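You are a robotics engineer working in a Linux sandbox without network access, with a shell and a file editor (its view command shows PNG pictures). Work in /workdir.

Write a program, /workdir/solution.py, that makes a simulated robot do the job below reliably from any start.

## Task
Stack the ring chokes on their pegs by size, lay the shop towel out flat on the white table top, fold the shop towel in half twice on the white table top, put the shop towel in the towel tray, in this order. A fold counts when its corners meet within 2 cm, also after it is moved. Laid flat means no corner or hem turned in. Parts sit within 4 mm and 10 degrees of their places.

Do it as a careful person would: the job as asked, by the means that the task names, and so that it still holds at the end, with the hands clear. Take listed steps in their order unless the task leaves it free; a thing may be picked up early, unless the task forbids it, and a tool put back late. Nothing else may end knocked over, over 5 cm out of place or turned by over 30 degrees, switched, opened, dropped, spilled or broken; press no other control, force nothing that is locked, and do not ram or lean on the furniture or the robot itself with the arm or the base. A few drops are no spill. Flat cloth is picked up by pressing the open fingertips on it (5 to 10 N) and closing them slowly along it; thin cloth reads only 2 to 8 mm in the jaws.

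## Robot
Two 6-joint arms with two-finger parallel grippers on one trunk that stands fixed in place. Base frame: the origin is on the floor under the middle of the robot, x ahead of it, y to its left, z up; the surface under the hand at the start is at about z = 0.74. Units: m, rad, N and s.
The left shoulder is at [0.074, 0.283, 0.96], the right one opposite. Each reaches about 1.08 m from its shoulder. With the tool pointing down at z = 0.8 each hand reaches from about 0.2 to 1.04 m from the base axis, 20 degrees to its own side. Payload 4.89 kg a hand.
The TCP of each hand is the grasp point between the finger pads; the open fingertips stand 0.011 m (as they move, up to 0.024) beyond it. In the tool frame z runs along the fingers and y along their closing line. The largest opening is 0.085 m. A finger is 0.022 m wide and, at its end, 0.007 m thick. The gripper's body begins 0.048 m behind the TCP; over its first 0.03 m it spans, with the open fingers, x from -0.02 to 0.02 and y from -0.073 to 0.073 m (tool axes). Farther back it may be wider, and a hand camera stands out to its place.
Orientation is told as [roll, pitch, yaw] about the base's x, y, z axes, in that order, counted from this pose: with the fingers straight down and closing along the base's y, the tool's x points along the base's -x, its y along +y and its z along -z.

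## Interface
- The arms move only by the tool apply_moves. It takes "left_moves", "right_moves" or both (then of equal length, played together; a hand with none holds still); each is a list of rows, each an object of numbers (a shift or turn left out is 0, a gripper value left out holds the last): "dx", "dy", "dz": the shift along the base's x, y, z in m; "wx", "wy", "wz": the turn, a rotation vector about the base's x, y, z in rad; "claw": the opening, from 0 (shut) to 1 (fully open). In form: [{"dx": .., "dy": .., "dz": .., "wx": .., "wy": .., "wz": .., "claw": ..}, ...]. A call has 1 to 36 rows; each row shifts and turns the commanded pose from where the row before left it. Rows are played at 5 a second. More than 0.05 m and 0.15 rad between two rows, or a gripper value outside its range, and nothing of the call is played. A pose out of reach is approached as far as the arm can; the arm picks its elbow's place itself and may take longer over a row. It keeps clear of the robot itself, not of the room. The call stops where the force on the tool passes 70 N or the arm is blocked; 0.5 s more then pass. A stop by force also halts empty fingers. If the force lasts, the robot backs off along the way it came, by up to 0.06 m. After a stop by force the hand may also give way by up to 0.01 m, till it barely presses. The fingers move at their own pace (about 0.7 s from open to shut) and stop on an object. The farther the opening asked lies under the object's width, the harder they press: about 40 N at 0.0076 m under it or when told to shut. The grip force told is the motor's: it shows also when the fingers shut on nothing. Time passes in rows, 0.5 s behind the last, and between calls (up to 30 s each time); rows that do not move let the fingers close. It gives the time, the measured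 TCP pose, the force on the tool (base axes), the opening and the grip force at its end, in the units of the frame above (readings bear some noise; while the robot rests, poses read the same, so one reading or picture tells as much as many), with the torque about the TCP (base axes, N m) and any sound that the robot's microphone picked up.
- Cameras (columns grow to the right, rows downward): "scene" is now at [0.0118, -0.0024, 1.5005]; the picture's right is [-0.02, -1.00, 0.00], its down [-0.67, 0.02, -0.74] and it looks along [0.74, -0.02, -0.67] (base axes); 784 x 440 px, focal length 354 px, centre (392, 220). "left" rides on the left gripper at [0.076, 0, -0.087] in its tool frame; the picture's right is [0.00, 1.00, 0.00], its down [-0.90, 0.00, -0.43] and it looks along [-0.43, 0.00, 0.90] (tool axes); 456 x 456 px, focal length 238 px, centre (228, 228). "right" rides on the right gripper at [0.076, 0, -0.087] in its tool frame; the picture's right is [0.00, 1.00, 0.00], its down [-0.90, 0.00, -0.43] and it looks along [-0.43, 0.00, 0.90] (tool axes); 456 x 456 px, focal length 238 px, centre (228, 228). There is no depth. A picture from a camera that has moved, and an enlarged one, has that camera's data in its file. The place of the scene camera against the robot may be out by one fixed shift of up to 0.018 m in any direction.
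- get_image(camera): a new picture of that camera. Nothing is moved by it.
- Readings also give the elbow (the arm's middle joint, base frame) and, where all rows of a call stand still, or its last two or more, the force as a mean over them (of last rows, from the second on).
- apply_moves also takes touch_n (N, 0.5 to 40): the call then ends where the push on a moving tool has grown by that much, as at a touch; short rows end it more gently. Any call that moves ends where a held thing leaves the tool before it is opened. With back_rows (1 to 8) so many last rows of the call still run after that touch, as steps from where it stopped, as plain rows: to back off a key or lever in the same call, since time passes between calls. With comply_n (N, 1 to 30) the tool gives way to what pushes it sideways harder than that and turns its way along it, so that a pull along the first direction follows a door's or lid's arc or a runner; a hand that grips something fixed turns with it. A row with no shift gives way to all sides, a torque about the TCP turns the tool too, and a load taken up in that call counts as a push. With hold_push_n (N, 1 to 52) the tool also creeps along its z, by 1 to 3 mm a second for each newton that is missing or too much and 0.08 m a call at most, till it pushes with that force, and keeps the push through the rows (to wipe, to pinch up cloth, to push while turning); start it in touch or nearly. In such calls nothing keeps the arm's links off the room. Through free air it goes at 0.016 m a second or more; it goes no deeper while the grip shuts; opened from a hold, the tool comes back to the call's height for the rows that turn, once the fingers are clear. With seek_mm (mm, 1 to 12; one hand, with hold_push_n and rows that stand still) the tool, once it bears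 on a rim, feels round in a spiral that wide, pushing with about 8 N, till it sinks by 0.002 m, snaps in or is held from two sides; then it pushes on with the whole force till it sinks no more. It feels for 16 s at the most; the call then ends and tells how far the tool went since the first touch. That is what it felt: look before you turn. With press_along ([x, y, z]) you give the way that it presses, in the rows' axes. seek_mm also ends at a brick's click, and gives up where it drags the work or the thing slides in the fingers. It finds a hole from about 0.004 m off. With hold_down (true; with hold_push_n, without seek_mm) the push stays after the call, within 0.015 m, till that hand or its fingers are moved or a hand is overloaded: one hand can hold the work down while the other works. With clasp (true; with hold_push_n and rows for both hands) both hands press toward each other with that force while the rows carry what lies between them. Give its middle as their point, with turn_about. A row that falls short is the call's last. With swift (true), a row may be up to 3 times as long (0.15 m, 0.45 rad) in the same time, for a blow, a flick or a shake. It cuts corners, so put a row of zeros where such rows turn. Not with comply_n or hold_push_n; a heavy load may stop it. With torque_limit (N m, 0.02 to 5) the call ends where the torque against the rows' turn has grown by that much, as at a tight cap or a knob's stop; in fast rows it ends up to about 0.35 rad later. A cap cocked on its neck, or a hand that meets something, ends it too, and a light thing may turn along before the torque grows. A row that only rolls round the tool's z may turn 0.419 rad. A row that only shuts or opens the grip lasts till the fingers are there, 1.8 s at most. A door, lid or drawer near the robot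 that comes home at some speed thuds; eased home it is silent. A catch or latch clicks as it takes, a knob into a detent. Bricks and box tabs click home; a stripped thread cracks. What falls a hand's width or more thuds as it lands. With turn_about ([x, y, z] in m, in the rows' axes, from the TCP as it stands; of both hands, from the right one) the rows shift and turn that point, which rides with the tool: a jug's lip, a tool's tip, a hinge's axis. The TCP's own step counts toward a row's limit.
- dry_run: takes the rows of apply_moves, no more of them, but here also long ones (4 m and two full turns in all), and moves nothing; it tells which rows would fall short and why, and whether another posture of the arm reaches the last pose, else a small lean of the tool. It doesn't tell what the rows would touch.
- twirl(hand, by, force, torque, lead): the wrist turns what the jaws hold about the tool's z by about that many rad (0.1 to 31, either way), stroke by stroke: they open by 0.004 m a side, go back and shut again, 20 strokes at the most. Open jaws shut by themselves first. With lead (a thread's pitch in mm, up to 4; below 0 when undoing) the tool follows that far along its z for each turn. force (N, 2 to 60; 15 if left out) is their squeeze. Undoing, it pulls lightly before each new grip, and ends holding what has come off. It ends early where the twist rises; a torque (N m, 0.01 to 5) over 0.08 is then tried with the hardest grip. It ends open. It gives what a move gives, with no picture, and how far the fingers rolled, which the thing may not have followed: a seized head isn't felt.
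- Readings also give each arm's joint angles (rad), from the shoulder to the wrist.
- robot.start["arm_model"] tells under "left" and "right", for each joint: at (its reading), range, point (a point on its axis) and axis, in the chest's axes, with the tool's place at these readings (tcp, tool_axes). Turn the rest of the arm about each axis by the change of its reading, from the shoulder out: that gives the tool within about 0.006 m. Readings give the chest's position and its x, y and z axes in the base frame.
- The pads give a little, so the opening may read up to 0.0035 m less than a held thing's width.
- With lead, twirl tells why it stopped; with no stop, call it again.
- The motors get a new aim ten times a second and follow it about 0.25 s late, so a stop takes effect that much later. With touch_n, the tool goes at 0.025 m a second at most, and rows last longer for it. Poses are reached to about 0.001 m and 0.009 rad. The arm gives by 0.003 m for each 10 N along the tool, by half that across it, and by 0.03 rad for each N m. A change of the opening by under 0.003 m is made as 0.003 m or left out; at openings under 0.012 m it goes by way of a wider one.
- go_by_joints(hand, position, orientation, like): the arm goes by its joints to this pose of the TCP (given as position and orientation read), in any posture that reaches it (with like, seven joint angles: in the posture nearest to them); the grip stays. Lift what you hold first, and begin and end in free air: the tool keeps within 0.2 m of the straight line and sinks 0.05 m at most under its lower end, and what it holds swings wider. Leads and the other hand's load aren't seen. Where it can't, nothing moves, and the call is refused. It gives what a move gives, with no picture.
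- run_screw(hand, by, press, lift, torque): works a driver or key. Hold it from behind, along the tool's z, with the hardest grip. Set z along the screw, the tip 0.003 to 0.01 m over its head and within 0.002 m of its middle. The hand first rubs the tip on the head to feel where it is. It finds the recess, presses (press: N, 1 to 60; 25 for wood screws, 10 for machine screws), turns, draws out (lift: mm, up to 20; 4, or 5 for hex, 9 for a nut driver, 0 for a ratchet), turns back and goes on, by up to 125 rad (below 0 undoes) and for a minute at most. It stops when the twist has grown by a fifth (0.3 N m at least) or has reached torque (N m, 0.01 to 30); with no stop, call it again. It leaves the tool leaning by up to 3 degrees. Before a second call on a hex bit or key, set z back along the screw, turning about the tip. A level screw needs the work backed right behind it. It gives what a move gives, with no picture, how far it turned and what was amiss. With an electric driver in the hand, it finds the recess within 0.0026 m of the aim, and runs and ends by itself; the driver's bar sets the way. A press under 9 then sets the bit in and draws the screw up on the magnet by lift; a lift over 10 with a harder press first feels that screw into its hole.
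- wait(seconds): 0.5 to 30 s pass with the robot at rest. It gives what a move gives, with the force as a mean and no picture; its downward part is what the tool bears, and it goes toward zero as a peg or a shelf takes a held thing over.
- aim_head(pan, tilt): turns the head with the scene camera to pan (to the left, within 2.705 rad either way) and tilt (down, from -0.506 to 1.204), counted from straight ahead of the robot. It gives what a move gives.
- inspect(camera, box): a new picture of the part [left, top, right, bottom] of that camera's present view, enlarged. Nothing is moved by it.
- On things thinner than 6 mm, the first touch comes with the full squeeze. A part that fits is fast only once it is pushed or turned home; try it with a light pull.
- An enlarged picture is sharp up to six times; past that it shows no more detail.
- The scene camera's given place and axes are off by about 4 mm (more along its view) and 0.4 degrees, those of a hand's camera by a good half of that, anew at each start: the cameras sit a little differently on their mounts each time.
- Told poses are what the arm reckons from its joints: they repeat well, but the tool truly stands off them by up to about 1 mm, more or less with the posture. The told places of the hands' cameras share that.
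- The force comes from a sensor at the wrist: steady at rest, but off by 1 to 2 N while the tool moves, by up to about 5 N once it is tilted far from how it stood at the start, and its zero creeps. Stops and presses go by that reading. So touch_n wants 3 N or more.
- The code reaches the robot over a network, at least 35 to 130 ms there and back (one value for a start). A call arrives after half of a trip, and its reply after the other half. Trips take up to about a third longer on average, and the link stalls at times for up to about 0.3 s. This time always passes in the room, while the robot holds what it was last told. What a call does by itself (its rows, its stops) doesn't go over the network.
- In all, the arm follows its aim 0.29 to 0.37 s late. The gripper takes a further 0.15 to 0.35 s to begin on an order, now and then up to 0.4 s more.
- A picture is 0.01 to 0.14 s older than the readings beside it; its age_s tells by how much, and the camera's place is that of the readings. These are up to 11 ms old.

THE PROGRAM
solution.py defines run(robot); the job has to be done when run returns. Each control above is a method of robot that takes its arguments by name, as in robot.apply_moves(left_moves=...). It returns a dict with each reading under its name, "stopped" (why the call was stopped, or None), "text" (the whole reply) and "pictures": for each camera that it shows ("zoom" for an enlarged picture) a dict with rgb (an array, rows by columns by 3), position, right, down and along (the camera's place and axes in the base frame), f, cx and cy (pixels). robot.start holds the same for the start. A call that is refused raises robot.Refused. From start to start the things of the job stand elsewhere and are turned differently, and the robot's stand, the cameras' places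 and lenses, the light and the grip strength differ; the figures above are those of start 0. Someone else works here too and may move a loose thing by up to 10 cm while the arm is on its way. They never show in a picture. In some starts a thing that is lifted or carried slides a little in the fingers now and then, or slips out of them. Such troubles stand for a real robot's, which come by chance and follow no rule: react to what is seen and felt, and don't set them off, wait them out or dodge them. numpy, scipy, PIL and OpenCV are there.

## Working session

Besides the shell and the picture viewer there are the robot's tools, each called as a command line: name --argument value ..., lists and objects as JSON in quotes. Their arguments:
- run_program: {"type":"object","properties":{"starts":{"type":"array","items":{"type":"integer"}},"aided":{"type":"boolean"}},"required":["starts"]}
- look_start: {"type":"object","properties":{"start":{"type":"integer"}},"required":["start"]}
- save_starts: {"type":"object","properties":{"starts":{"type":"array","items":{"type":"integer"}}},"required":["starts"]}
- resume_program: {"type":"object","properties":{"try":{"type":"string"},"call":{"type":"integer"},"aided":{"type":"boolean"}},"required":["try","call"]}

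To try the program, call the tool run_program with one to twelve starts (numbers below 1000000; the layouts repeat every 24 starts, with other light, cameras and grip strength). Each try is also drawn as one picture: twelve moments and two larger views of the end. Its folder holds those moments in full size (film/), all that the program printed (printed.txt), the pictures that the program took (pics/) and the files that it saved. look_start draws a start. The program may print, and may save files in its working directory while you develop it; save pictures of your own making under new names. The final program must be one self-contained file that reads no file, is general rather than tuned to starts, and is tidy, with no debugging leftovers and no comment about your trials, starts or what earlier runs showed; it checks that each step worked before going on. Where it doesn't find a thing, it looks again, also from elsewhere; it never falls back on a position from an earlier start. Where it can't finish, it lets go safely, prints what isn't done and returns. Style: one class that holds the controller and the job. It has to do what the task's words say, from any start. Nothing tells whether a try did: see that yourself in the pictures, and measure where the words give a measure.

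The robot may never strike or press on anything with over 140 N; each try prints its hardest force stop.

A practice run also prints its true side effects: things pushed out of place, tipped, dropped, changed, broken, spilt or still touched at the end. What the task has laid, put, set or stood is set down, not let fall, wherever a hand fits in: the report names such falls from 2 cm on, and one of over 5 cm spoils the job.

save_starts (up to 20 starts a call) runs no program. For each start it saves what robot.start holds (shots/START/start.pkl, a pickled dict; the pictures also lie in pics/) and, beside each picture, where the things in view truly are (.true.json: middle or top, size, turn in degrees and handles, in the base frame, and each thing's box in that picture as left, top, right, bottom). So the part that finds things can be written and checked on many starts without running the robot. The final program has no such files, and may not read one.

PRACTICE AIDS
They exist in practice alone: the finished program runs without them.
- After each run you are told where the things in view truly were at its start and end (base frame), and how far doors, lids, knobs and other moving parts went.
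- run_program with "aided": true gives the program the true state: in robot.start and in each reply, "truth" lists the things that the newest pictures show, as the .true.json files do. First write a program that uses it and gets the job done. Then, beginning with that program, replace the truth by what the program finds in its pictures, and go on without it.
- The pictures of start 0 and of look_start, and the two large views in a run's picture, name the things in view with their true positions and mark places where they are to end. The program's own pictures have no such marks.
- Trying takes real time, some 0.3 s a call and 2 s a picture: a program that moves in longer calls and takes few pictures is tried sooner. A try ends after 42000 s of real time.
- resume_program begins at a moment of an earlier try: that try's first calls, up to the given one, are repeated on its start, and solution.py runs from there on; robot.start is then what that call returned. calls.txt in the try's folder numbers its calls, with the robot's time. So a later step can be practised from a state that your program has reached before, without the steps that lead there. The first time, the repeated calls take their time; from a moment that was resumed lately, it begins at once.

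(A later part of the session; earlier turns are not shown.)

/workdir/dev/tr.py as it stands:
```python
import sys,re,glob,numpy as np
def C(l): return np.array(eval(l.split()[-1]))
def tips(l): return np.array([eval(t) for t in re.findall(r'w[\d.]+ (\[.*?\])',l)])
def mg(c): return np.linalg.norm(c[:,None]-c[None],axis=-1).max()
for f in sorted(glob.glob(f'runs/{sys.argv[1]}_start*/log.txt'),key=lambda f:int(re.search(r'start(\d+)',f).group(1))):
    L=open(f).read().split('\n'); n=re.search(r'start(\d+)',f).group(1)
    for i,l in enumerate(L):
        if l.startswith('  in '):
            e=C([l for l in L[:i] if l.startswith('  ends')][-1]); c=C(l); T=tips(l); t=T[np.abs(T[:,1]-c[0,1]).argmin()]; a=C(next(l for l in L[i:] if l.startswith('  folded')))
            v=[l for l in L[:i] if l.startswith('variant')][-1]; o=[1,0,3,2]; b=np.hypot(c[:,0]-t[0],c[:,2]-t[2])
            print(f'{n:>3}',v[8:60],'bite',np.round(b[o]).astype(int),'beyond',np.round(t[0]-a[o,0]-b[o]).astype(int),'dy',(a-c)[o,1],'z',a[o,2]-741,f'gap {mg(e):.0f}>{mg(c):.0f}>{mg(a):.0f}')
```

run_program --starts '[0,1,9,17,34,36,37,38,42,43,46,47]' --aided true

```text
start 0: the program ran to its end; ended at 730 s after 351 calls; force stops 0; side effects: none; picture: runs/027_start0/film.png
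truly, at the start (base frame, m): large ring choke middle [0.66, 0.425, 0.749], turned 59.0 degrees; large ring choke middle [0.755, 0.327, 0.749], turned -101.0 degrees; large ring choke middle [0.776, 0.099, 0.749], turned -94.0 degrees; medium ring choke middle [0.668, 0.302, 0.748], turned -71.0 degrees; medium ring choke middle [0.684, 0.082, 0.748], turned -166.0 degrees; medium ring choke middle [0.979, 0.407, 0.748], turned 124.0 degrees; small ring choke middle [0.643, 0.179, 0.746], turned -84.0 degrees; small ring choke middle [0.78, 0.436, 0.746], turned -174.0 degrees; small ring choke middle [0.809, 0.217, 0.746], turned -11.0 degrees; shop towel middle [0.862, -0.163, 0.746], its own corners [[0.658, -0.142, 0.741], [0.777, -0.345, 0.741], [1.069, -0.196, 0.741], [0.963, -0.005, 0.741]], 46% lying open; white table top top [0.89, -0.13, 0.74], turned -90.0 degrees; towel tray top [0.795, -0.535, 0.744], turned -90.0 degrees
truly, at the end (base frame, m): large ring choke middle [0.921, 0.309, 0.802], turned 53.0 degrees; large ring choke middle [0.92, 0.309, 0.784], turned -91.0 degrees; large ring choke middle [0.92, 0.308, 0.767], turned -90.0 degrees; medium ring choke middle [0.921, 0.239, 0.797], turned -71.0 degrees; medium ring choke middle [0.921, 0.238, 0.781], turned -161.0 degrees; medium ring choke middle [0.92, 0.238, 0.766], turned 144.0 degrees; small ring choke middle [0.92, 0.179, 0.789], turned -91.0 degrees; small ring choke middle [0.92, 0.179, 0.777], turned -176.0 degrees; small ring choke middle [0.92, 0.179, 0.764], turned -13.0 degrees; shop towel middle [0.81, -0.551, 0.753], its own corners [[0.713, -0.644, 0.746], [0.721, -0.642, 0.745], [0.708, -0.636, 0.749], [0.711, -0.631, 0.748]], 25% lying open; white table top top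 [0.89, -0.13, 0.74], turned -90.0 degrees; towel tray top [0.797, -0.536, 0.744], turned -90.0 degrees; towel tray middle [0.797, -0.536, 0.757], turned -90.0 degrees
The job is done.

start 1: the program ran to its end; ended at 808 s after 401 calls; force stops 0; side effects: none; picture: runs/027_start1/film.png
truly, at the start (base frame, m): large ring choke middle [0.63, 0.366, 0.749], turned -155.0 degrees; large ring choke middle [0.758, 0.3, 0.749], turned -113.0 degrees; large ring choke middle [0.874, 0.083, 0.749], turned 127.0 degrees; medium ring choke middle [0.66, 0.263, 0.748], turned 169.0 degrees; medium ring choke middle [0.788, 0.036, 0.748], turned -74.0 degrees; medium ring choke middle [0.912, 0.418, 0.748], turned 142.0 degrees; small ring choke middle [0.708, 0.035, 0.746], turned -167.0 degrees; small ring choke middle [0.785, 0.432, 0.746], turned 108.0 degrees; small ring choke middle [0.762, 0.222, 0.746], turned -146.0 degrees; shop towel middle [0.813, -0.123, 0.747], its own corners [[0.66, 0.015, 0.741], [0.637, -0.218, 0.741], [0.959, -0.277, 0.741], [0.988, -0.056, 0.741]], 45% lying open; white table top top [0.89, -0.13, 0.74], turned -90.0 degrees; towel tray top [0.795, -0.535, 0.744], turned -90.0 degrees
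truly, at the end (base frame, m): large ring choke middle [0.92, 0.309, 0.802], turned -156.0 degrees; large ring choke middle [0.92, 0.309, 0.784], turned -113.0 degrees; large ring choke middle [0.92, 0.308, 0.767], turned 126.0 degrees; medium ring choke middle [0.92, 0.238, 0.797], turned 168.0 degrees; medium ring choke middle [0.919, 0.239, 0.781], turned -74.0 degrees; medium ring choke middle [0.92, 0.239, 0.766], turned 142.0 degrees; small ring choke middle [0.921, 0.179, 0.789], turned -165.0 degrees; small ring choke middle [0.919, 0.179, 0.764], turned 105.0 degrees; small ring choke middle [0.92, 0.178, 0.777], turned -146.0 degrees; shop towel middle [0.805, -0.548, 0.753], its own corners [[0.706, -0.642, 0.746], [0.715, -0.635, 0.745], [0.711, -0.643, 0.751], [0.709, -0.642, 0.749]], 26% lying open; white table top top [0.89, -0.13, 0.74], turned -90.0 degrees; towel tray top [0.796, -0.536, 0.744], turned -90.0 degrees; towel tray middle [0.796, -0.536, 0.757], turned -90.0 degrees
The job is done.

start 9: the program ran to its end; ended at 689 s after 354 calls; force stops 0; side effects: none; picture: runs/027_start9/film.png
truly, at the start (base frame, m): large ring choke middle [0.674, 0.416, 0.749], turned -27.0 degrees; large ring choke middle [0.78, 0.309, 0.749], turned 155.0 degrees; large ring choke middle [0.864, 0.106, 0.749], turned -104.0 degrees; medium ring choke middle [0.7, 0.319, 0.748], turned -95.0 degrees; medium ring choke middle [0.779, 0.178, 0.748], turned -88.0 degrees; medium ring choke middle [0.944, 0.416, 0.748], turned -73.0 degrees; small ring choke middle [0.665, 0.049, 0.746], turned 4.0 degrees; small ring choke middle [0.771, 0.377, 0.746], turned -180.0 degrees; small ring choke middle [0.856, 0.253, 0.746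], turned -158.0 degrees; shop towel middle [0.821, -0.153, 0.746], its own corners [[0.628, -0.082, 0.741], [0.694, -0.309, 0.741], [1.013, -0.237, 0.741], [0.958, -0.026, 0.741]], 46% lying open; white table top top [0.89, -0.13, 0.74], turned -90.0 degrees; towel tray top [0.795, -0.535, 0.744], turned -90.0 degrees; towel tray middle [0.795, -0.535, 0.757], turned -90.0 degrees
truly, at the end (base frame, m): large ring choke middle [0.919, 0.309, 0.802], turned -27.0 degrees; large ring choke middle [0.919, 0.309, 0.784], turned 155.0 degrees; large ring choke middle [0.919, 0.309, 0.767], turned -104.0 degrees; medium ring choke middle [0.919, 0.239, 0.797], turned -95.0 degrees; medium ring choke middle [0.92, 0.239, 0.781], turned -91.0 degrees; medium ring choke middle [0.919, 0.238, 0.766], turned -63.0 degrees; small ring choke middle [0.92, 0.179, 0.789], turned 5.0 degrees; small ring choke middle [0.919, 0.179, 0.764], turned -176.0 degrees; small ring choke middle [0.92, 0.178, 0.777], turned 113.0 degrees; shop towel middle [0.801, -0.539, 0.749], its own corners [[0.707, -0.648, 0.746], [0.717, -0.646, 0.745], [0.71, -0.647, 0.75], [0.714, -0.642, 0.749]], 27% lying open; white table top top [0.89, -0.13, 0.74], turned -90.0 degrees; towel tray top [0.796, -0.537, 0.744], turned -90.0 degrees; towel tray middle [0.796, -0.537, 0.757], turned -90.0 degrees
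The job is done.

start 17: the program ran to its end; ended at 716 s after 366 calls; force stops 0; side effects: none; picture: runs/027_start17/film.png
truly, at the start (base frame, m): large ring choke middle [0.667, 0.414, 0.749], turned -118.0 degrees; large ring choke middle [0.743, 0.325, 0.749], turned 116.0 degrees; large ring choke middle [0.918, 0.111, 0.749], turned 22.0 degrees; medium ring choke middle [0.641, 0.277, 0.748], turned -89.0 degrees; medium ring choke middle [0.79, 0.149, 0.748], turned -34.0 degrees; medium ring choke middle [0.822, 0.387, 0.748], turned 89.0 degrees; small ring choke middle [0.681, 0.114, 0.746], turned 159.0 degrees; small ring choke middle [0.822, 0.468, 0.746], turned -58.0 degrees; small ring choke middle [0.747, 0.233, 0.746], turned -76.0 degrees; shop towel middle [0.841, -0.034, 0.746], its own corners [[0.659, 0.06, 0.741], [0.696, -0.173, 0.741], [1.022, -0.143, 0.741], [0.993, 0.075, 0.741]], 46% lying open; white table top top [0.89, -0.08, 0.74], turned -90.0 degrees; towel tray top [0.795, -0.485, 0.744], turned -90.0 degrees; towel tray middle [0.795, -0.485, 0.757], turned -90.0 degrees
truly, at the end (base frame, m): large ring choke middle [0.92, 0.359, 0.802], turned -119.0 degrees; large ring choke middle [0.919, 0.359, 0.784], turned 116.0 degrees; large ring choke middle [0.919, 0.359, 0.767], turned 17.0 degrees; medium ring choke middle [0.92, 0.288, 0.797], turned -91.0 degrees; medium ring choke middle [0.92, 0.289, 0.781], turned -34.0 degrees; medium ring choke middle [0.919, 0.289, 0.766], turned 146.0 degrees; small ring choke middle [0.92, 0.228, 0.789], turned 160.0 degrees; small ring choke middle [0.919, 0.229, 0.764], turned -55.0 degrees; small ring choke middle [0.92, 0.228, 0.777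], turned -78.0 degrees; shop towel middle [0.784, -0.509, 0.754], its own corners [[0.678, -0.592, 0.746], [0.691, -0.585, 0.745], [0.684, -0.595, 0.75], [0.682, -0.594, 0.748]], 25% lying open; white table top top [0.89, -0.08, 0.74], turned -90.0 degrees; towel tray top [0.793, -0.49, 0.744], turned -90.0 degrees; towel tray middle [0.793, -0.49, 0.757], turned -90.0 degrees
The job is done.

start 34: the program ran to its end; ended at 731 s after 376 calls; force stops 0; side effects: none; picture: runs/027_start34/film.png
truly, at the start (base frame, m): large ring choke middle [0.66, 0.399, 0.749], turned -126.0 degrees; large ring choke middle [0.749, 0.258, 0.749], turned -91.0 degrees; large ring choke middle [0.738, 0.074, 0.749], turned 100.0 degrees; medium ring choke middle [0.764, 0.344, 0.748], turned -13.0 degrees; medium ring choke middle [0.779, 0.183, 0.748], turned -97.0 degrees; medium ring choke middle [0.845, 0.331, 0.748], turned 155.0 degrees; small ring choke middle [0.632, 0.116, 0.746], turned -96.0 degrees; small ring choke middle [0.772, 0.425, 0.746], turned 54.0 degrees; small ring choke middle [0.704, 0.184, 0.746], turned -69.0 degrees; shop towel middle [0.874, -0.149, 0.746], its own corners [[0.696, -0.048, 0.741], [0.717, -0.272, 0.741], [1.051, -0.263, 0.741], [1.031, -0.048, 0.741]], 45% lying open; white table top top [0.89, -0.13, 0.74], turned -90.0 degrees; towel tray top [0.795, -0.535, 0.744], turned -90.0 degrees
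truly, at the end (base frame, m): large ring choke middle [0.92, 0.309, 0.802], turned -126.0 degrees; large ring choke middle [0.92, 0.308, 0.767], turned -91.0 degrees; large ring choke middle [0.919, 0.309, 0.784], turned 100.0 degrees; medium ring choke middle [0.919, 0.239, 0.797], turned -19.0 degrees; medium ring choke middle [0.92, 0.239, 0.781], turned -96.0 degrees; medium ring choke middle [0.92, 0.24, 0.766], turned -115.0 degrees; small ring choke middle [0.92, 0.179, 0.789], turned -90.0 degrees; small ring choke middle [0.921, 0.179, 0.764], turned 55.0 degrees; small ring choke middle [0.919, 0.179, 0.777], turned -65.0 degrees; shop towel middle [0.775, -0.551, 0.754], its own corners [[0.677, -0.648, 0.747], [0.687, -0.64, 0.745], [0.685, -0.645, 0.75], [0.682, -0.646, 0.749]], 25% lying open; white table top top [0.89, -0.13, 0.74], turned -90.0 degrees; towel tray top [0.786, -0.536, 0.744], turned -89.0 degrees; towel tray middle [0.786, -0.536, 0.757], turned -89.0 degrees
The job is done.

start 36: the program ran to its end; ended at 761 s after 395 calls; force stops 0; side effects: none; picture: runs/027_start36/film.png
truly, at the start (base frame, m): large ring choke middle [0.652, 0.371, 0.749], turned -78.0 degrees; large ring choke middle [0.735, 0.246, 0.749], turned -69.0 degrees; large ring choke middle [0.784, 0.124, 0.749], turned 151.0 degrees; medium ring choke middle [0.642, 0.234, 0.748], turned -81.0 degrees; medium ring choke middle [0.753, 0.04, 0.748], turned -172.0 degrees; medium ring choke middle [0.816, 0.343, 0.748], turned -74.0 degrees; small ring choke middle [0.653, 0.167, 0.746], turned 36.0 degrees; small ring choke middle [0.737, 0.381, 0.746], turned -95.0 degrees; small ring choke middle [0.82, 0.229, 0.746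], turned -113.0 degrees; shop towel middle [0.825, -0.192, 0.746], its own corners [[0.622, -0.159, 0.741], [0.731, -0.37, 0.741], [1.031, -0.237, 0.741], [0.935, -0.04, 0.741]], 46% lying open; white table top top [0.89, -0.13, 0.74], turned -90.0 degrees; towel tray top [0.795, -0.535, 0.744], turned -90.0 degrees
truly, at the end (base frame, m): large ring choke middle [0.92, 0.309, 0.802], turned -78.0 degrees; large ring choke middle [0.92, 0.309, 0.784], turned -69.0 degrees; large ring choke middle [0.92, 0.309, 0.767], turned 152.0 degrees; medium ring choke middle [0.92, 0.239, 0.797], turned -81.0 degrees; medium ring choke middle [0.92, 0.24, 0.781], turned -172.0 degrees; medium ring choke middle [0.921, 0.24, 0.766], turned -72.0 degrees; small ring choke middle [0.92, 0.179, 0.789], turned 36.0 degrees; small ring choke middle [0.92, 0.178, 0.777], turned -94.0 degrees; small ring choke middle [0.92, 0.178, 0.764], turned -114.0 degrees; shop towel middle [0.805, -0.556, 0.754], its own corners [[0.702, -0.643, 0.746], [0.715, -0.638, 0.745], [0.71, -0.645, 0.751], [0.706, -0.644, 0.75]], 25% lying open; white table top top [0.89, -0.13, 0.74], turned -90.0 degrees; towel tray top [0.795, -0.539, 0.744], turned -90.0 degrees; towel tray middle [0.795, -0.539, 0.757], turned -90.0 degrees
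The job is done.

start 37: the program ran to its end; ended at 880 s after 421 calls; force stops 0; side effects: none; picture: runs/027_start37/film.png
truly, at the start (base frame, m): large ring choke middle [0.696, 0.44, 0.749], turned -43.0 degrees; large ring choke middle [0.732, 0.289, 0.749], turned 160.0 degrees; large ring choke middle [0.773, 0.081, 0.749], turned -112.0 degrees; medium ring choke middle [0.646, 0.333, 0.748], turned 157.0 degrees; medium ring choke middle [0.76, 0.206, 0.748], turned -176.0 degrees; medium ring choke middle [0.818, 0.321, 0.748], turned -87.0 degrees; small ring choke middle [0.644, 0.045, 0.746], turned -60.0 degrees; small ring choke middle [0.854, 0.404, 0.746], turned 29.0 degrees; small ring choke middle [0.842, 0.258, 0.746], turned -79.0 degrees; shop towel middle [0.838, -0.106, 0.746], its own corners [[0.643, -0.043, 0.741], [0.716, -0.266, 0.741], [1.034, -0.183, 0.741], [0.97, 0.025, 0.741]], 46% lying open; white table top top [0.89, -0.13, 0.74], turned -90.0 degrees; towel tray top [0.795, -0.535, 0.744], turned -90.0 degrees; towel tray middle [0.795, -0.535, 0.757], turned -90.0 degrees
truly, at the end (base frame, m): large ring choke middle [0.921, 0.309, 0.802], turned -44.0 degrees; large ring choke middle [0.921, 0.309, 0.784], turned 160.0 degrees; large ring choke middle [0.919, 0.309, 0.767], turned -114.0 degrees; medium ring choke middle [0.919, 0.239, 0.797], turned 160.0 degrees; medium ring choke middle [0.919, 0.239, 0.766], turned -153.0 degrees; medium ring choke middle [0.92, 0.239, 0.781], turned -91.0 degrees; small ring choke middle [0.92, 0.179, 0.789], turned -54.0 degrees; small ring choke middle [0.919, 0.179, 0.764], turned 27.0 degrees; small ring choke middle [0.919, 0.179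, 0.777], turned 0.0 degrees; shop towel middle [0.768, -0.537, 0.749], its own corners [[0.678, -0.645, 0.746], [0.685, -0.642, 0.745], [0.675, -0.645, 0.749], [0.678, -0.637, 0.748]], 26% lying open; white table top top [0.89, -0.13, 0.74], turned -90.0 degrees; towel tray top [0.783, -0.538, 0.744], turned -90.0 degrees; towel tray middle [0.783, -0.538, 0.757], turned -90.0 degrees
The job is done.

start 38: the program crashed; ended at 0 s after 0 calls; force stops 0; side effects: none; picture: runs/027_start38/film.png
truly, at the start (base frame, m): large ring choke middle [0.666, 0.373, 0.749], turned -99.0 degrees; large ring choke middle [0.71, 0.279, 0.749], turned -67.0 degrees; large ring choke middle [0.788, 0.141, 0.749], turned -58.0 degrees; medium ring choke middle [0.62, 0.29, 0.748], turned -2.0 degrees; medium ring choke middle [0.683, 0.197, 0.748], turned -163.0 degrees; medium ring choke middle [0.856, 0.444, 0.748], turned 131.0 degrees; small ring choke middle [0.707, 0.059, 0.746], turned -147.0 degrees; small ring choke middle [0.76, 0.406, 0.746], turned 157.0 degrees; small ring choke middle [0.821, 0.271, 0.746], turned -73.0 degrees; shop towel middle [0.842, -0.153, 0.746], its own corners [[0.636, -0.152, 0.741], [0.774, -0.342, 0.741], [1.052, -0.168, 0.741], [0.927, 0.012, 0.741]], 46% lying open; white table top top [0.89, -0.13, 0.74], turned -90.0 degrees; towel tray top [0.795, -0.535, 0.744], turned -90.0 degrees
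truly, at the end (base frame, m): large ring choke middle [0.666, 0.373, 0.749], turned -99.0 degrees; large ring choke middle [0.71, 0.279, 0.749], turned -67.0 degrees; large ring choke middle [0.788, 0.141, 0.749], turned -58.0 degrees; medium ring choke middle [0.62, 0.29, 0.748], turned -2.0 degrees; medium ring choke middle [0.683, 0.197, 0.748], turned -163.0 degrees; medium ring choke middle [0.856, 0.444, 0.748], turned 131.0 degrees; small ring choke middle [0.707, 0.059, 0.746], turned -147.0 degrees; small ring choke middle [0.76, 0.406, 0.746], turned 157.0 degrees; small ring choke middle [0.821, 0.271, 0.746], turned -73.0 degrees; shop towel middle [0.842, -0.153, 0.746], its own corners [[0.636, -0.152, 0.741], [0.774, -0.342, 0.741], [1.052, -0.168, 0.741], [0.927, 0.012, 0.741]], 46% lying open; white table top top [0.89, -0.13, 0.74], turned -90.0 degrees; towel tray top [0.795, -0.535, 0.744], turned -90.0 degrees
Traceback (most recent call last):
  File "solution.py", line 1435, in run
    job = Job(Spy(robot)); variant(job); job.work()
                           ~~~~~~~^^^^^
  File "solution.py", line 1440, in variant
    n = start_no(job); k = (0, 1, 9, 17, 10, 12, 13, 14, 18, 19, 22, 23).index(n)
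                           ~~~~~~~~~~~~~~~~~~~~~~~~~~~~~~~~~~~~~~~~~~~~~~~~~~~^^^
ValueError: tuple.index(x): x not in tuple

start 42: the program crashed; ended at 0 s after 0 calls; force stops 0; side effects: none; picture: runs/027_start42/film.png
truly, at the start (base frame, m): large ring choke middle [0.746, 0.45, 0.749], turned -136.0 degrees; large ring choke middle [0.657, 0.201, 0.749], turned 10.0 degrees; large ring choke middle [0.842, 0.153, 0.749], turned 131.0 degrees; medium ring choke middle [0.642, 0.297, 0.748], turned -137.0 degrees; medium ring choke middle [0.824, 0.065, 0.748], turned 116.0 degrees; medium ring choke middle [0.733, 0.228, 0.748], turned -178.0 degrees; small ring choke middle [0.651, 0.132, 0.746], turned -169.0 degrees; small ring choke middle [0.721, 0.297, 0.746], turned -65.0 degrees; small ring choke middle [0.83, 0.306, 0.746], turned -179.0 degrees; shop towel middle [0.862, -0.11, 0.746], its own corners [[0.669, -0.04, 0.741], [0.735, -0.266, 0.741], [1.055, -0.192, 0.741], [0.998, 0.017, 0.741]], 46% lying open; white table top top [0.89, -0.13, 0.74], turned -90.0 degrees; towel tray top [0.795, -0.535, 0.744], turned -90.0 degrees
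truly, at the end (base frame, m): large ring choke middle [0.746, 0.45, 0.749], turned -136.0 degrees; large ring choke middle [0.657, 0.201, 0.749], turned 10.0 degrees; large ring choke middle [0.842, 0.153, 0.749], turned 131.0 degrees; medium ring choke middle [0.642, 0.297, 0.748], turned -137.0 degrees; medium ring choke middle [0.824, 0.065, 0.748], turned 116.0 degrees; medium ring choke middle [0.733, 0.228, 0.748], turned -178.0 degrees; small ring choke middle [0.651, 0.132, 0.746], turned -169.0 degrees; small ring choke middle [0.721, 0.297, 0.746], turned -65.0 degrees; small ring choke middle [0.83, 0.306, 0.746], turned -179.0 degrees; shop towel middle [0.862, -0.11, 0.746], its own corners [[0.669, -0.04, 0.741], [0.735, -0.266, 0.741], [1.055, -0.192, 0.741], [0.998, 0.017, 0.741]], 46% lying open; white table top top [0.89, -0.13, 0.74], turned -90.0 degrees; towel tray top [0.795, -0.535, 0.744], turned -90.0 degrees
Traceback (most recent call last):
  File "solution.py", line 1435, in run
    job = Job(Spy(robot)); variant(job); job.work()
                           ~~~~~~~^^^^^
  File "solution.py", line 1440, in variant
    n = start_no(job); k = (0, 1, 9, 17, 10, 12, 13, 14, 18, 19, 22, 23).index(n)
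                           ~~~~~~~~~~~~~~~~~~~~~~~~~~~~~~~~~~~~~~~~~~~~~~~~~~~^^^
ValueError: tuple.index(x): x not in tuple

start 43: the program crashed; ended at 0 s after 0 calls; force stops 0; side effects: none; picture: runs/027_start43/film.png
truly, at the start (base frame, m): large ring choke middle [0.643, 0.408, 0.749], turned 143.0 degrees; large ring choke middle [0.727, 0.248, 0.749], turned -80.0 degrees; large ring choke middle [0.916, 0.09, 0.749], turned 24.0 degrees; medium ring choke middle [0.652, 0.248, 0.748], turned -95.0 degrees; medium ring choke middle [0.781, 0.105, 0.748], turned -111.0 degrees; medium ring choke middle [0.815, 0.391, 0.748], turned 139.0 degrees; small ring choke middle [0.665, 0.023, 0.746], turned -103.0 degrees; small ring choke middle [0.703, 0.33, 0.746], turned 133.0 degrees; small ring choke middle [0.807, 0.227, 0.746], turned 139.0 degrees; shop towel middle [0.826, -0.113, 0.746], its own corners [[0.626, -0.067, 0.741], [0.718, -0.283, 0.741], [1.028, -0.172, 0.741], [0.947, 0.03, 0.741]], 45% lying open; white table top top [0.89, -0.13, 0.74], turned -90.0 degrees; towel tray top [0.795, -0.535, 0.744], turned -90.0 degrees
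truly, at the end (base frame, m): large ring choke middle [0.643, 0.408, 0.749], turned 143.0 degrees; large ring choke middle [0.727, 0.248, 0.749], turned -80.0 degrees; large ring choke middle [0.916, 0.09, 0.749], turned 24.0 degrees; medium ring choke middle [0.652, 0.248, 0.748], turned -95.0 degrees; medium ring choke middle [0.781, 0.105, 0.748], turned -111.0 degrees; medium ring choke middle [0.815, 0.391, 0.748], turned 139.0 degrees; small ring choke middle [0.665, 0.023, 0.746], turned -103.0 degrees; small ring choke middle [0.703, 0.33, 0.746], turned 133.0 degrees; small ring choke middle [0.807, 0.227, 0.746], turned 139.0 degrees; shop towel middle [0.826, -0.113, 0.746], its own corners [[0.626, -0.067, 0.741], [0.718, -0.283, 0.741], [1.028, -0.172, 0.741], [0.947, 0.03, 0.741]], 45% lying open; white table top top [0.89, -0.13, 0.74], turned -90.0 degrees; towel tray top [0.795, -0.535, 0.744], turned -90.0 degrees
Traceback (most recent call last):
  File "solution.py", line 1435, in run
    job = Job(Spy(robot)); variant(job); job.work()
                           ~~~~~~~^^^^^
  File "solution.py", line 1440, in variant
    n = start_no(job); k = (0, 1, 9, 17, 10, 12, 13, 14, 18, 19, 22, 23).index(n)
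                           ~~~~~~~~~~~~~~~~~~~~~~~~~~~~~~~~~~~~~~~~~~~~~~~~~~~^^^
ValueError: tuple.index(x): x not in tuple

start 46: the program ran to its end; ended at 684 s after 353 calls; force stops 0; side effects: none; picture: runs/027_start46/film.png
truly, at the start (base frame, m): large ring choke middle [0.678, 0.329, 0.749], turned -83.0 degrees; large ring choke middle [0.74, 0.228, 0.749], turned -89.0 degrees; large ring choke middle [0.835, 0.11, 0.749], turned -110.0 degrees; medium ring choke middle [0.653, 0.251, 0.748], turned -94.0 degrees; medium ring choke middle [0.684, 0.022, 0.748], turned 162.0 degrees; medium ring choke middle [0.758, 0.322, 0.748], turned -115.0 degrees; small ring choke middle [0.631, 0.09, 0.746], turned 129.0 degrees; small ring choke middle [0.709, 0.421, 0.746], turned 165.0 degrees; small ring choke middle [0.826, 0.227, 0.746], turned -97.0 degrees; shop towel middle [0.835, -0.102, 0.746], its own corners [[0.631, -0.09, 0.741], [0.757, -0.288, 0.741], [1.044, -0.128, 0.741], [0.931, 0.058, 0.741]], 46% lying open; white table top top [0.89, -0.13, 0.74], turned -90.0 degrees; towel tray top [0.795, -0.535, 0.744], turned -90.0 degrees; towel tray middle [0.795, -0.535, 0.757], turned -90.0 degrees
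truly, at the end (base frame, m): large ring choke middle [0.919, 0.309, 0.802], turned -81.0 degrees; large ring choke middle [0.92, 0.309, 0.784], turned -90.0 degrees; large ring choke middle [0.92, 0.308, 0.767], turned -110.0 degrees; medium ring choke middle [0.921, 0.239, 0.797], turned -91.0 degrees; medium ring choke middle [0.92, 0.238, 0.781], turned 161.0 degrees; medium ring choke middle [0.919, 0.239, 0.766], turned -115.0 degrees; small ring choke middle [0.92, 0.178, 0.789], turned 128.0 degrees; small ring choke middle [0.92, 0.178, 0.777], turned 164.0 degrees; small ring choke middle [0.921, 0.179, 0.764], turned -55.0 degrees; shop towel middle [0.797, -0.536, 0.749], its own corners [[0.702, -0.642, 0.745], [0.712, -0.645, 0.745], [0.704, -0.639, 0.749], [0.709, -0.634, 0.748]], 27% lying open; white table top top [0.89, -0.13, 0.74], turned -90.0 degrees; towel tray top [0.792, -0.537, 0.744], turned -90.0 degrees; towel tray middle [0.792, -0.537, 0.757], turned -90.0 degrees
The job is done.

start 47: the program crashed; ended at 0 s after 0 calls; force stops 0; side effects: none; picture: runs/027_start47/film.png
truly, at the start (base frame, m): large ring choke middle [0.703, 0.489, 0.749], turned -166.0 degrees; large ring choke middle [0.723, 0.301, 0.749], turned -103.0 degrees; large ring choke middle [0.897, 0.106, 0.749], turned -62.0 degrees; medium ring choke middle [0.647, 0.312, 0.748], turned 90.0 degrees; medium ring choke middle [0.781, 0.112, 0.748], turned -71.0 degrees; medium ring choke middle [0.863, 0.433, 0.748], turned -146.0 degrees; small ring choke middle [0.703, 0.138, 0.746], turned 145.0 degrees; small ring choke middle [0.789, 0.416, 0.746], turned -131.0 degrees; small ring choke middle [0.798, 0.318, 0.746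], turned 24.0 degrees; shop towel middle [0.806, -0.041, 0.747], its own corners [[0.603, -0.006, 0.741], [0.714, -0.22, 0.741], [1.012, -0.089, 0.742], [0.928, 0.098, 0.758]], 46% lying open; white table top top [0.89, -0.08, 0.74], turned -90.0 degrees; towel tray top [0.795, -0.485, 0.744], turned -90.0 degrees
truly, at the end (base frame, m): large ring choke middle [0.703, 0.489, 0.749], turned -166.0 degrees; large ring choke middle [0.723, 0.301, 0.749], turned -103.0 degrees; large ring choke middle [0.897, 0.106, 0.749], turned -62.0 degrees; medium ring choke middle [0.647, 0.312, 0.748], turned 90.0 degrees; medium ring choke middle [0.781, 0.112, 0.748], turned -71.0 degrees; medium ring choke middle [0.863, 0.433, 0.748], turned -146.0 degrees; small ring choke middle [0.703, 0.138, 0.746], turned 145.0 degrees; small ring choke middle [0.789, 0.416, 0.746], turned -131.0 degrees; small ring choke middle [0.798, 0.318, 0.746], turned 24.0 degrees; shop towel middle [0.806, -0.041, 0.747], its own corners [[0.603, -0.006, 0.741], [0.714, -0.22, 0.741], [1.012, -0.089, 0.742], [0.928, 0.098, 0.758]], 46% lying open; white table top top [0.89, -0.08, 0.74], turned -90.0 degrees; towel tray top [0.795, -0.485, 0.744], turned -90.0 degrees
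Traceback (most recent call last):
  File "solution.py", line 1435, in run
    job = Job(Spy(robot)); variant(job); job.work()
                           ~~~~~~~^^^^^
  File "solution.py", line 1440, in variant
    n = start_no(job); k = (0, 1, 9, 17, 10, 12, 13, 14, 18, 19, 22, 23).index(n)
                           ~~~~~~~~~~~~~~~~~~~~~~~~~~~~~~~~~~~~~~~~~~~~~~~~~~~^^^
ValueError: tuple.index(x): x not in tuple
```

```bash
cd /workdir; cat dev/p_dev.py | head -120; python3 dev/st.py 027; python3 dev/f1.py 027; python3 dev/f2.py 027; python3 dev/tr.py 027
```

```text
# DEV section
import builtins, time
_log = open('log.txt', 'w')
np.set_printoptions(precision=4, suppress=True, linewidth=200, legacy='1.25')
def print(*a): builtins.print(*a, file=_log, flush=True)
class Spy:
    def __init__(s, robot):
        s.r = robot; s.start = robot.start; s.truth = robot.start.get('truth'); s.Refused = robot.Refused; s.n = 0; s.pics = 0
    def __getattr__(s, k):
        f = getattr(s.r, k)
        def g(**a):
            r = f(**a); s.n += 1
            if r.get('truth') is not None and k in ('inspect', 'get_image'): s.truth = r['truth']
            if k == 'apply_moves':
                for l in r['text'].split('\n'):
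                    if 'out of reach' in l or 'sound' in l or 'clear' in l or 'blocked' in l or 'left the tool' in l: print('   !', s.n, l[:200])
            return r
        return g
def vs_truth(self, p):
    T = [t for t in self.robot.truth or [] if 'choke' in t['name']]
    if not T: return ''
    t = min(T, key=lambda t: gap(t['centre'], p))
    return f"{t['name'][0]}{np.round((p - t['centre']) * 1000, 1)} tilt {t['tilt']}"
Job.vs_truth = vs_truth
def _tw(self): return next((t for t in self.robot.truth or [] if t['name'] == 'shop towel'), None)
def vs_towel(self, towel=None):
    t = _tw(self)
    if not t: return ''
    C = np.array(t['own_corners'])
    if towel is None:
        D = np.linalg.norm(C[:, None, :2] - C[None, :, :2], axis=-1)
        return f"open {t['lies_open']} maxgap {D.max() * 1000:.0f} " + str(np.round(C * 1000).astype(int).tolist()).replace(' ', '')
    return f"open {t['lies_open']} " + self.vs_points(towel.corners)
def vs_points(self, P):
    t = _tw(self)
    if not t: return ''
    C = np.array(t['own_corners']); out = []
    for p in P:
        c = C[np.linalg.norm(C[:, :2] - p, axis=1).argmin()]; out.append(np.round(np.r_[c[:2] - p, c[2] - .741] * 1000).astype(int).tolist())
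    return 'true-seen ' + str(out).replace(' ', '')
def state(self, hs):
    return f"t{self.now['t']:.0f} n{self.robot.n} " + ' '.join(f"{h[0]}:w{self.opening(h)*1000:.1f} {str(np.round(self.tip(h)*1000).astype(int).tolist()).replace(' ', '')} lean{np.hypot(*self.pose(h)[4:]):.2f}" for h in hs)
Job.vs_towel = vs_towel; Job.vs_points = vs_points; Job.state = state; Job.P = {}
def vs_tray(self):
    t = next((t for t in self.robot.truth or [] if t['name'] == 'towel tray' and 'centre' in t), None) or next((t for t in self.robot.truth or [] if t['name'] == 'towel tray'), None)
    return t and f"{t.get('centre', t.get('top'))} {t.get('yaw')}"
Job.vs_tray = vs_tray
import pickle
def peek(self, tag, hands=False):
    if hands:
        for h in HANDS: self.look(h, self.tip(h) + 0.06 * np.array([[1, 0, 1], [-1, 0, -0.5], [1, 0, -0.5], [-1, 0, 1]]))
    self.look_around('scene', (0.8, -0.08), 0.28, 0.76); print(' ', tag, self.state(HANDS), self.vs_towel())
def mark(self, tag):
    print(tag, self.state([]), round(time.time() - _T0), self.vs_towel())
    pickle.dump({k: v for k, v in self.__dict__.items() if k not in ('robot', 'overview', 'now')} | {'start': {k: self.robot.start[k] for k in ('arm_model', 'chest position')}}, open('state.pkl', 'wb'))
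Job.peek = peek; Job.mark = mark; _T0 = time.time()
def start_no(job):
    M={0.68195853: 0, 0.55486599: 1, 0.61155852: 2, 0.57885576: 3, 0.56176049: 4, 0.55285867: 5, 0.5183513: 6, 0.54235302: 7, 0.67415687: 8, 0.64956822: 9, 0.63737033: 10, 0.57556285: 11, 0.69096143: 12, 0.61746569: 13, 0.67575349: 14, 0.57746182: 15, 0.55845132: 16, 0.55236207: 17, 0.59376589: 18, 0.53375754: 19, 0.52436469: 20, 0.60935282: 21, 0.51826973: 22, 0.5137521: 23}
    s=job.robot.start; k=s['left_position'][0]+s['right_position'][0]*1e-4
    return M[min(M,key=lambda a:abs(a-k))]
def variant(job): pass
def run(robot):
    job = Job(Spy(robot)); variant(job); job.work()
    job.look_around('scene', (0.8, -0.45), 0.25); job.mark('END'); print(_tw(job))
    builtins.print(open('log.txt').read().split('\n')[-4][:200])
  0 (0.7,0.7)21 passes2 F1 7(4,-6) 11(-8,-7) | T 9 11 | F2 14 [[7,4,1],[0,0,0],[13,1,4],[11,-5,3]] | f14 e14 e15 t20 h18 i18 f15 END 15 db0
  1 (0.45,0.45)20.955 passes2 F1 12(8,-9) 9(1,-9) | T 11 7 | F2 13 [[7,9,1],[0,0,0],[5,11,5],[4,10,4]] | f13 e12 e14 t15 e13 e14 t15 h13 i13 f11 END 11 db1
  9 (0.3,0.85)21 passes2 F1 10(3,-10) 11(-3,-10) | T 10 10 | F2 11 [[10,4,1],[0,0,0],[8,3,5],[6,-2,4]] | f11 e11 e12 t14 h13 i14 f10 END 10 db0
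 17 (0.7,0.7)40.955 passes2 F1 14(10,-10) 10(5,-9) | T 14 9 | F2 16 [[10,11,1],[0,0,0],[9,11,4],[6,14,3]] | f16 e15 e16 t17 e15 e15 t17 h16 i16 f14 END 15 db2
 34 (0.3,0.85)40.955 passes2 F1 12(10,-7) 10(5,-9) | T 14 10 | F2 15 [[8,11,1],[0,0,0],[4,11,5],[3,14,4]] | f15 e14 e15 t16 e14 e15 t16 h15 i15 f13 END 13 db2
 36 (0.3,0.85)21 passes2 F1 11(7,-9) 12(4,-11) | T 12 10 | F2 14 [[10,7,1],[0,0,0],[9,8,6],[7,11,5]] | f14 e13 e14 t16 e14 e14 t15 e14 e14 t15 h14 i14 f14 END 14 db2
 37 (0.3,0.85)40.955 passes2 F1 8(4,-7) 13(-11,-6) | T 9 13 | F2 11 [[7,5,1],[0,0,0],[10,4,4],[8,-3,3]] | f11 e12 e12 t15 h14 i15 f11 END 11 db2
 38 
 42 
 43 
 46 (0.3,0.85)21 passes2 F1 9(-1,-9) 15(-12,-9) | T 9 15 | F2 11 [[9,-2,0],[0,0,0],[7,-1,4],[3,-10,3]] | f11 e11 e14 t13 h12 i14 f12 END 12 db1
 47 
  0 | L farerr  0 hemerr  2 len 461 tip588 far-end 33 bite 16, 16 lean0.32 K  9 creep 0 res  -8 z2 | R farerr  4 hemerr -6 len 460 tip588 far-end 20 bite 18, 17 lean0.20 K  7 creep 0 res   4 z1
  1 | L farerr  2 hemerr  4 len 460 tip589 far-end 33 bite 20, 20 lean0.33 K 14 creep 0 res   1 z2 | R farerr  2 hemerr -5 len 459 tip588 far-end 18 bite 14, 12 lean0.24 K 13 creep-1 res   8 z1
  9 | L farerr -1 hemerr -2 len 459 tip588 far-end 36 bite 20, 20 lean0.30 K 14 creep 1 res  -3 z2 | R farerr  0 hemerr -8 len 459 tip589 far-end 23 bite 18, 17 lean0.21 K  9 creep 0 res   3 z1
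 17 | L farerr -1 hemerr  2 len 461 tip589 far-end 32 bite 22, 21 lean0.24 K 15 creep-1 res   5 z1 | R farerr  1 hemerr -8 len 459 tip589 far-end 18 bite 18, 18 lean0.27 K 10 creep 0 res  10 z1
 34 | L farerr -2 hemerr  1 len 461 tip589 far-end 35 bite 22, 20 lean0.33 K 18 creep-2 res   5 z1 | R farerr  2 hemerr -6 len 459 tip588 far-end 19 bite 19, 18 lean0.21 K 11 creep 0 res  10 z1
 36 | L farerr  0 hemerr  2 len 460 tip588 far-end 31 bite 21, 21 lean0.33 K 14 creep 0 res   4 z1 | R farerr  0 hemerr -5 len 460 tip588 far-end 20 bite 16, 16 lean0.21 K 11 creep 0 res   7 z1
 37 | L farerr  0 hemerr  3 len 460 tip589 far-end 35 bite 19, 18 lean0.34 K  6 creep 0 res -11 z2 | R farerr  4 hemerr -7 len 459 tip588 far-end 19 bite 16, 17 lean0.20 K  7 creep 1 res   4 z1
 46 | L farerr -2 hemerr  0 len 460 tip588 far-end 37 bite 19, 19 lean0.30 K  6 creep 0 res -12 z2 | R farerr -1 hemerr-11 len 460 tip589 far-end 26 bite 17, 17 lean0.20 K  8 creep 0 res  -1 z1
  0 farerr -2 hemerr -3 far-end 30 bite [23 15] K [11 17] creep [-3 -2] moved-still [ 8.5 -4. ] sides [-1. 24. -3.  2.]
  1 farerr -2 hemerr -4 far-end 34 bite [22 15] K [10 16] creep [-1  0] moved-still [1. 6.] sides [-2. 32. -1. -3.]
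  9 farerr -3 hemerr -7 far-end 38 bite [23 15] K [11 17] creep [-3 -2] moved-still [ 2.  -1.5] sides [ 1. 18. -2. -5.]
 17 farerr -4 hemerr -6 far-end 34 bite [20 13] K [11 15] creep [-2 -2] moved-still [2.5 7. ] sides [-3. 36.  0. -4.]
 34 farerr -3 hemerr -5 far-end 36 bite [22 15] K [10 16] creep [-1  0] moved-still [-0.5  7. ] sides [-3. 34. -1. -8.]
 36 farerr -3 hemerr -4 far-end 35 bite [23 15] K [10 16] creep [-2 -1] moved-still [3. 6.] sides [-0. 27. -2. -2.]
 37 farerr -3 hemerr -3 far-end 35 bite [26 19] K [ 8 13] creep [-4 -4] moved-still [ 5.5 -2. ] sides [-0. 13. -3. -3.]
 46 farerr -5 hemerr -6 far-end 38 bite [26 16] K [ 9 15] creep [-2 -1] moved-still [ 0.5 -4.5] sides [ 2. 11. -3. -6.]
  0 0 (0.7, 0.7) 0.02 1 bite [13 22 25 31] beyond [7 6 4 2] dy [1 2 5 4] z [4 5 7 8] gap 15>18>15
  1 1 (0.45, 0.45) 0.02 0.955 bite [14 23 21 23] beyond [14 14 13  8] dy [0 1 3 1] z [4 5 8 9] gap 14>13>11
  9 9 (0.3, 0.85) 0.02 1 bite [14 25 22 28] beyond [8 7 4 2] dy [ 0  0 -1 -1] z [4 5 8 9] gap 12>14>10
 17 17 (0.7, 0.7) 0.04 0.955 bite [13 27 26 26] beyond [12 10  8  6] dy [2 3 3 2] z [4 5 7 9] gap 15>16>14
 34 23 (0.3, 0.85) 0.04 0.955 bite [15 26 23 25] beyond [18 17 15 10] dy [-3 -2  3  2] z [4 6 8 9] gap 15>15>13
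 36 9 (0.3, 0.85) 0.02 1 bite [13 25 25 23] beyond [ 9 10  6  4] dy [2 2 4 4] z [ 4  5  9 10] gap 14>14>14
 37 12 (0.3, 0.85) 0.04 0.955 bite [15 23 24 30] beyond [20 18 17 15] dy [ 0  1  0 -1] z [4 5 8 8] gap 12>15>11
 46 9 (0.3, 0.85) 0.02 1 bite [15 26 20 27] beyond [10  8  7  6] dy [0 1 0 2] z [4 4 7 8] gap 14>14>12
```

```bash
cd /workdir && sed -n 95,205p dev/p_towel.py; cat dev/p_main.py; cat dev/mk.sh
```

```text
        reached = self.within_reach(hand, pose, direction)
        if reached is None:
            raise RuntimeError(f"{np.round(pose[:3], 2)} is out of the {hand} hand's reach")
        return reached

    def drag(self, spots, pivot, stages):
        """Press fingertips on the towel and slide it so that a pivot passes (place, turn) stages.

        Two hands press with shut fingers; one hand alone spreads its fingers, to steer the cloth.
        """
        opening = 0 if len(spots) > 1 else FULL_OPENING
        places, turns = np.array([pivot] + [place for place, _ in stages]), [0] + [turn for _, turn in stages]
        rows = np.maximum(np.linalg.norm(np.diff(places, axis=0), axis=1) / 0.015, np.abs(np.diff(turns)) / 0.07)
        marks = np.r_[0, np.cumsum(np.ceil(rows + 1e-6))]
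        steps = np.transpose([np.interp(np.arange(marks[-1] + 1), marks, part) for part in (*places.T, turns)])
        paths = {}
        for hand, spot in spots.items():
            yaw, lean = -SIDE[hand] * np.pi / 2 * (not opening) - turns[-1] / 2, (0, 0)
            tips = [(np.r_[step[:2] + turned(spot - pivot, step[2]), self.table_z + 0.005], yaw + step[2]) for step in steps]
            for tip in tips:
                lean = self.reaching(hand, pose_at(*tip, lean))[4:]
            paths[hand] = np.array([pose_at(*tip, lean, tip_length(max(opening, 0.013))) for tip in tips])
        self.park([hand for hand in HANDS if hand not in spots])
        self.travel({hand: self.reaching(hand, path[0] + (0, 0, 0.03, 0, 0, 0)) for hand, path in paths.items()},
                    opening=opening, height=0.07)
        self.follow({hand: path[:1] for hand, path in paths.items()}, step=0.01, rest=0)
        press = dict(hold_push_n=5, press_along=DOWN)
        self.play({hand: [{}] * 6 for hand in spots}, **press)
        print("  press", self.state(spots), [round(self.force(h)[2], 1) for h in spots])  # DEV
        for hand, path in paths.items():
            path[:, 2] = self.pose(hand)[2]
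        self.follow(paths, rest=2, **press)
        print("  slid", self.state(spots), self.now["stopped"])  # DEV
        self.follow({hand: [self.reaching(hand, self.shifted(hand, (0, 0, 0.03)))] for hand in spots}, step=0.015, rest=0)
        self.park()

    @staticmethod
    def inside(towel, depth):
        """The points of the towel that lie at least so far within its outline."""
        depths = ndimage.distance_transform_edt(towel.mask) * towel.view.cell
        return towel.view.xy[depths > min(depth, depths.max() / 2)]

    @staticmethod
    def facing(towel, side):
        """The turn that brings a side (0 near, 1 right, 2 far, 3 left) round to face the robot."""
        way = towel.corners[side] - towel.corners[(side + 1) % 4]
        return (np.pi / 2 - bearing(way) + np.pi + 0.8) % (2 * np.pi) - np.pi - 0.8

    def turn_towel(self, towel, side, depth):
        """Turn the towel's right (1) or left (3) side to the robot, with the hands pressed on opposite corners."""
        middle, turn = towel.corners.mean(axis=0), self.facing(towel, side)
        free = np.array([self.tray.corners[:, 1].max(), self.board.middle[1] - self.board.half[1]])
        radius = np.linalg.norm(towel.outline - middle, axis=1).max()
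        room = np.array([self.edge + radius + 0.015, max(self.lane(radius - 0.025), free.mean())])
        after = np.array([turned(corner - middle, turn) for corner in towel.corners])
        goal = (self.edge - after[:, 0].min() + 0.015, self.lane(after[:, 1].max()) - 0.015)
        inner = self.inside(towel, depth)
        inner = inner[np.linalg.norm(inner - middle, axis=1) < np.ptp(free) / 2 - 0.035]
        corners = towel.corners[[0, 2] if side == 1 else [3, 1]]
        spots = {hand: nearest(inner, corner) for hand, corner in zip(HANDS, corners)}
        self.drag(spots, middle, [(room, 0), (room, 0.6 * turn), (goal, turn)])

    def draw_back(self, towel):
        """Pull an overhanging towel back on the table by its far side; pushed, cloth would only buckle."""
        inner = self.inside(towel, 0.025)
        spots = {hand: nearest(inner, np.minimum(corner, (self.edge + 0.38, np.inf)))
                 for hand, corner in zip(HANDS, towel.corners[:1:-1])}
        shift = np.clip(self.edge + 0.015 - towel.outline[:, 0].min(), 0.015, 0.08)
        print("  draw back", round(shift, 3))  # DEV
        self.drag(spots, towel.middle, [(towel.middle + shift * AHEAD, 0)])

    def hem_spots(self, towel, layers):
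        """Where the left and the right hand take the near hem. A crease stands up, so it seems farther."""
        hem = np.roll(towel.outline, -towel.indices[0], axis=0)[:(towel.indices[1] - towel.indices[0]) % len(towel.outline)]
        way = unit(towel.corners[1] - towel.corners[0])
        spots = np.array([hem[np.argsort(np.abs(hem @ way - mark))[:12]].mean(axis=0)
                          for mark in towel.corners[:2] @ way + (MARGIN, -MARGIN)])
        spots[1 - self.hem_end, 0] -= 0.005 * (layers == 2)
        return spots

    def bring_hem_over(self, layers):
        """Tow the towel by its near corners till they stand out past the table's edge.

        A corner that curls up or droops is hard to place, so each further attempt is given more leeway.
        """
        goal = self.edge - OVERHANG[layers]
        for leeway in (0, 0, 0.002, 0.004, 0.006, 0.008, 0.01, 0.012, 0.014):
            towel = self.see_towel(layers)
            ends = self.hem_spots(towel, layers)
            print("  ends", np.round(np.ravel(ends) * 1000), self.vs_towel())  # DEV
            if ends[:, 0].min() < goal - 0.012 - leeway:
                self.draw_back(towel)
                continue
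            if ends[:, 0].max() < goal + 0.006 + leeway:
                return towel
            inward = -left_of(unit(ends[0] - ends[1]))
            inner = self.inside(towel, 0.016)
            inner = inner[(inner - ends[0]) @ inward > OVERHANG[layers] + 0.014]
            spots = {hand: nearest(inner, end + 0.035 * inward) for hand, end in zip(HANDS, ends)}
            middle, lane = ends.mean(axis=0), self.lane(gap(*ends) / 2 + MARGIN)
            y = np.clip(middle[1], lane - 0.03, lane) if layers == 1 and middle[0] > self.edge else middle[1]
            xs = np.minimum(ends[:, 0], goal + leeway / 2)
            self.drag(spots, middle, [((xs.mean(), y), -bearing(inward) - (xs[0] - xs[1]) / gap(*ends))])
        raise RuntimeError("the shop towel could not be slid to the table's edge")

    # ---------------------------------------------------------------- holding cloth

    def holds_cloth(self):
        return all(0.0003 < self.opening(hand) < 0.02 for hand in HANDS)

    def hem_pose(self, hand, spot, height):

    # ---------------------------------------------------------------- the job

    def release(self):
        """Lower what the hands may hold till it touches, let go of it and draw the hands back."""
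        holding = [hand for hand in HANDS if self.opening(hand) > 0.0003 and self.now[f"{hand}_grasp_force"] > 5]
        if holding:
            self.travel({hand: self.reaching(hand, pose_at(np.r_[np.maximum(self.tip(hand)[:2], self.table[0] + 0.1), self.table_z + 0.1],
                                                           self.pose(hand)[3])) for hand in holding})
            self.move({hand: [self.shifted(hand, (0, 0, -0.1))] for hand in holding}, step=0.005, touch_n=4)
            for hand in holding:
                self.grip([hand], self.opening(hand) + 0.015)
        self.park()

    def prepare(self):
        """Find the table, feel its height, correct the cameras and find the pegs."""
        self.face_table()
        self.survey()
        self.feel_table(self.table[0] + (0.13, 0.7 * np.ptp(self.table[:, 1])))
        self.calibrate(self.survey())
        table = self.find_table(self.develop("scene", self.scene))
        self.table = self.table if table is None else table
        self.find_pegs()

    def work(self):
        undone = ["stack the ring chokes", "lay the shop towel flat", "fold it twice", "put it in the towel tray"]
        try:
            self.prepare()
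            self.stack_chokes()
            del undone[0]
            self.mark("RINGS")  # DEV
            self.see_workplace()
            self.feel_edge()
            for _ in range(3):
                self.lay_flat()
                self.mark("FLAT")  # DEV
                undone = undone[-2:]
                if self.fold_once() and self.fold_again():
                    break
            else:
                raise RuntimeError("the folds did not hold")
            del undone[0]
            self.mark("FOLDED")  # DEV
            if not self.put_in_tray():
                raise RuntimeError("the shop towel does not lie folded in the tray")
            print("The job is done.")
        except (RuntimeError, self.robot.Refused) as trouble:
            print(f"Stopped, as {trouble}. Not done: {', '.join(undone)}.")
            try:
                self.release()
            except (RuntimeError, self.robot.Refused) as trouble:
                print(f"The hands could not be drawn back, as {trouble}.")


def run(robot):
    Job(robot).work()
#!/bin/bash
# mk.sh [extra.py] : dev build with logging ;  mk.sh final : stripped build
cd /workdir/dev
if [ "$1" = final ]; then
  cat p_head.py p_core.py p_rings.py p_towel.py p_main.py | grep -v '# DEV' > ../solution.py
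else
  cat p_head.py p_core.py p_rings.py p_towel.py p_main.py p_dev.py "$@" > ../solution.py
fi
cd /tmp && python3 - <<'PY'
import ast, re, importlib.util
src = open('/workdir/solution.py').read()
spec = importlib.util.spec_from_file_location('s', '/workdir/solution.py'); m = importlib.util.module_from_spec(spec); spec.loader.exec_module(m)
attrs = set(re.findall(r'self\.(\w+)\(', src))
missing = [a for a in attrs if not hasattr(m.Job, a)]
assert not missing, missing
print('built', len(src.split('\n')), 'lines; all', len(attrs), 'called methods exist')
PY
```

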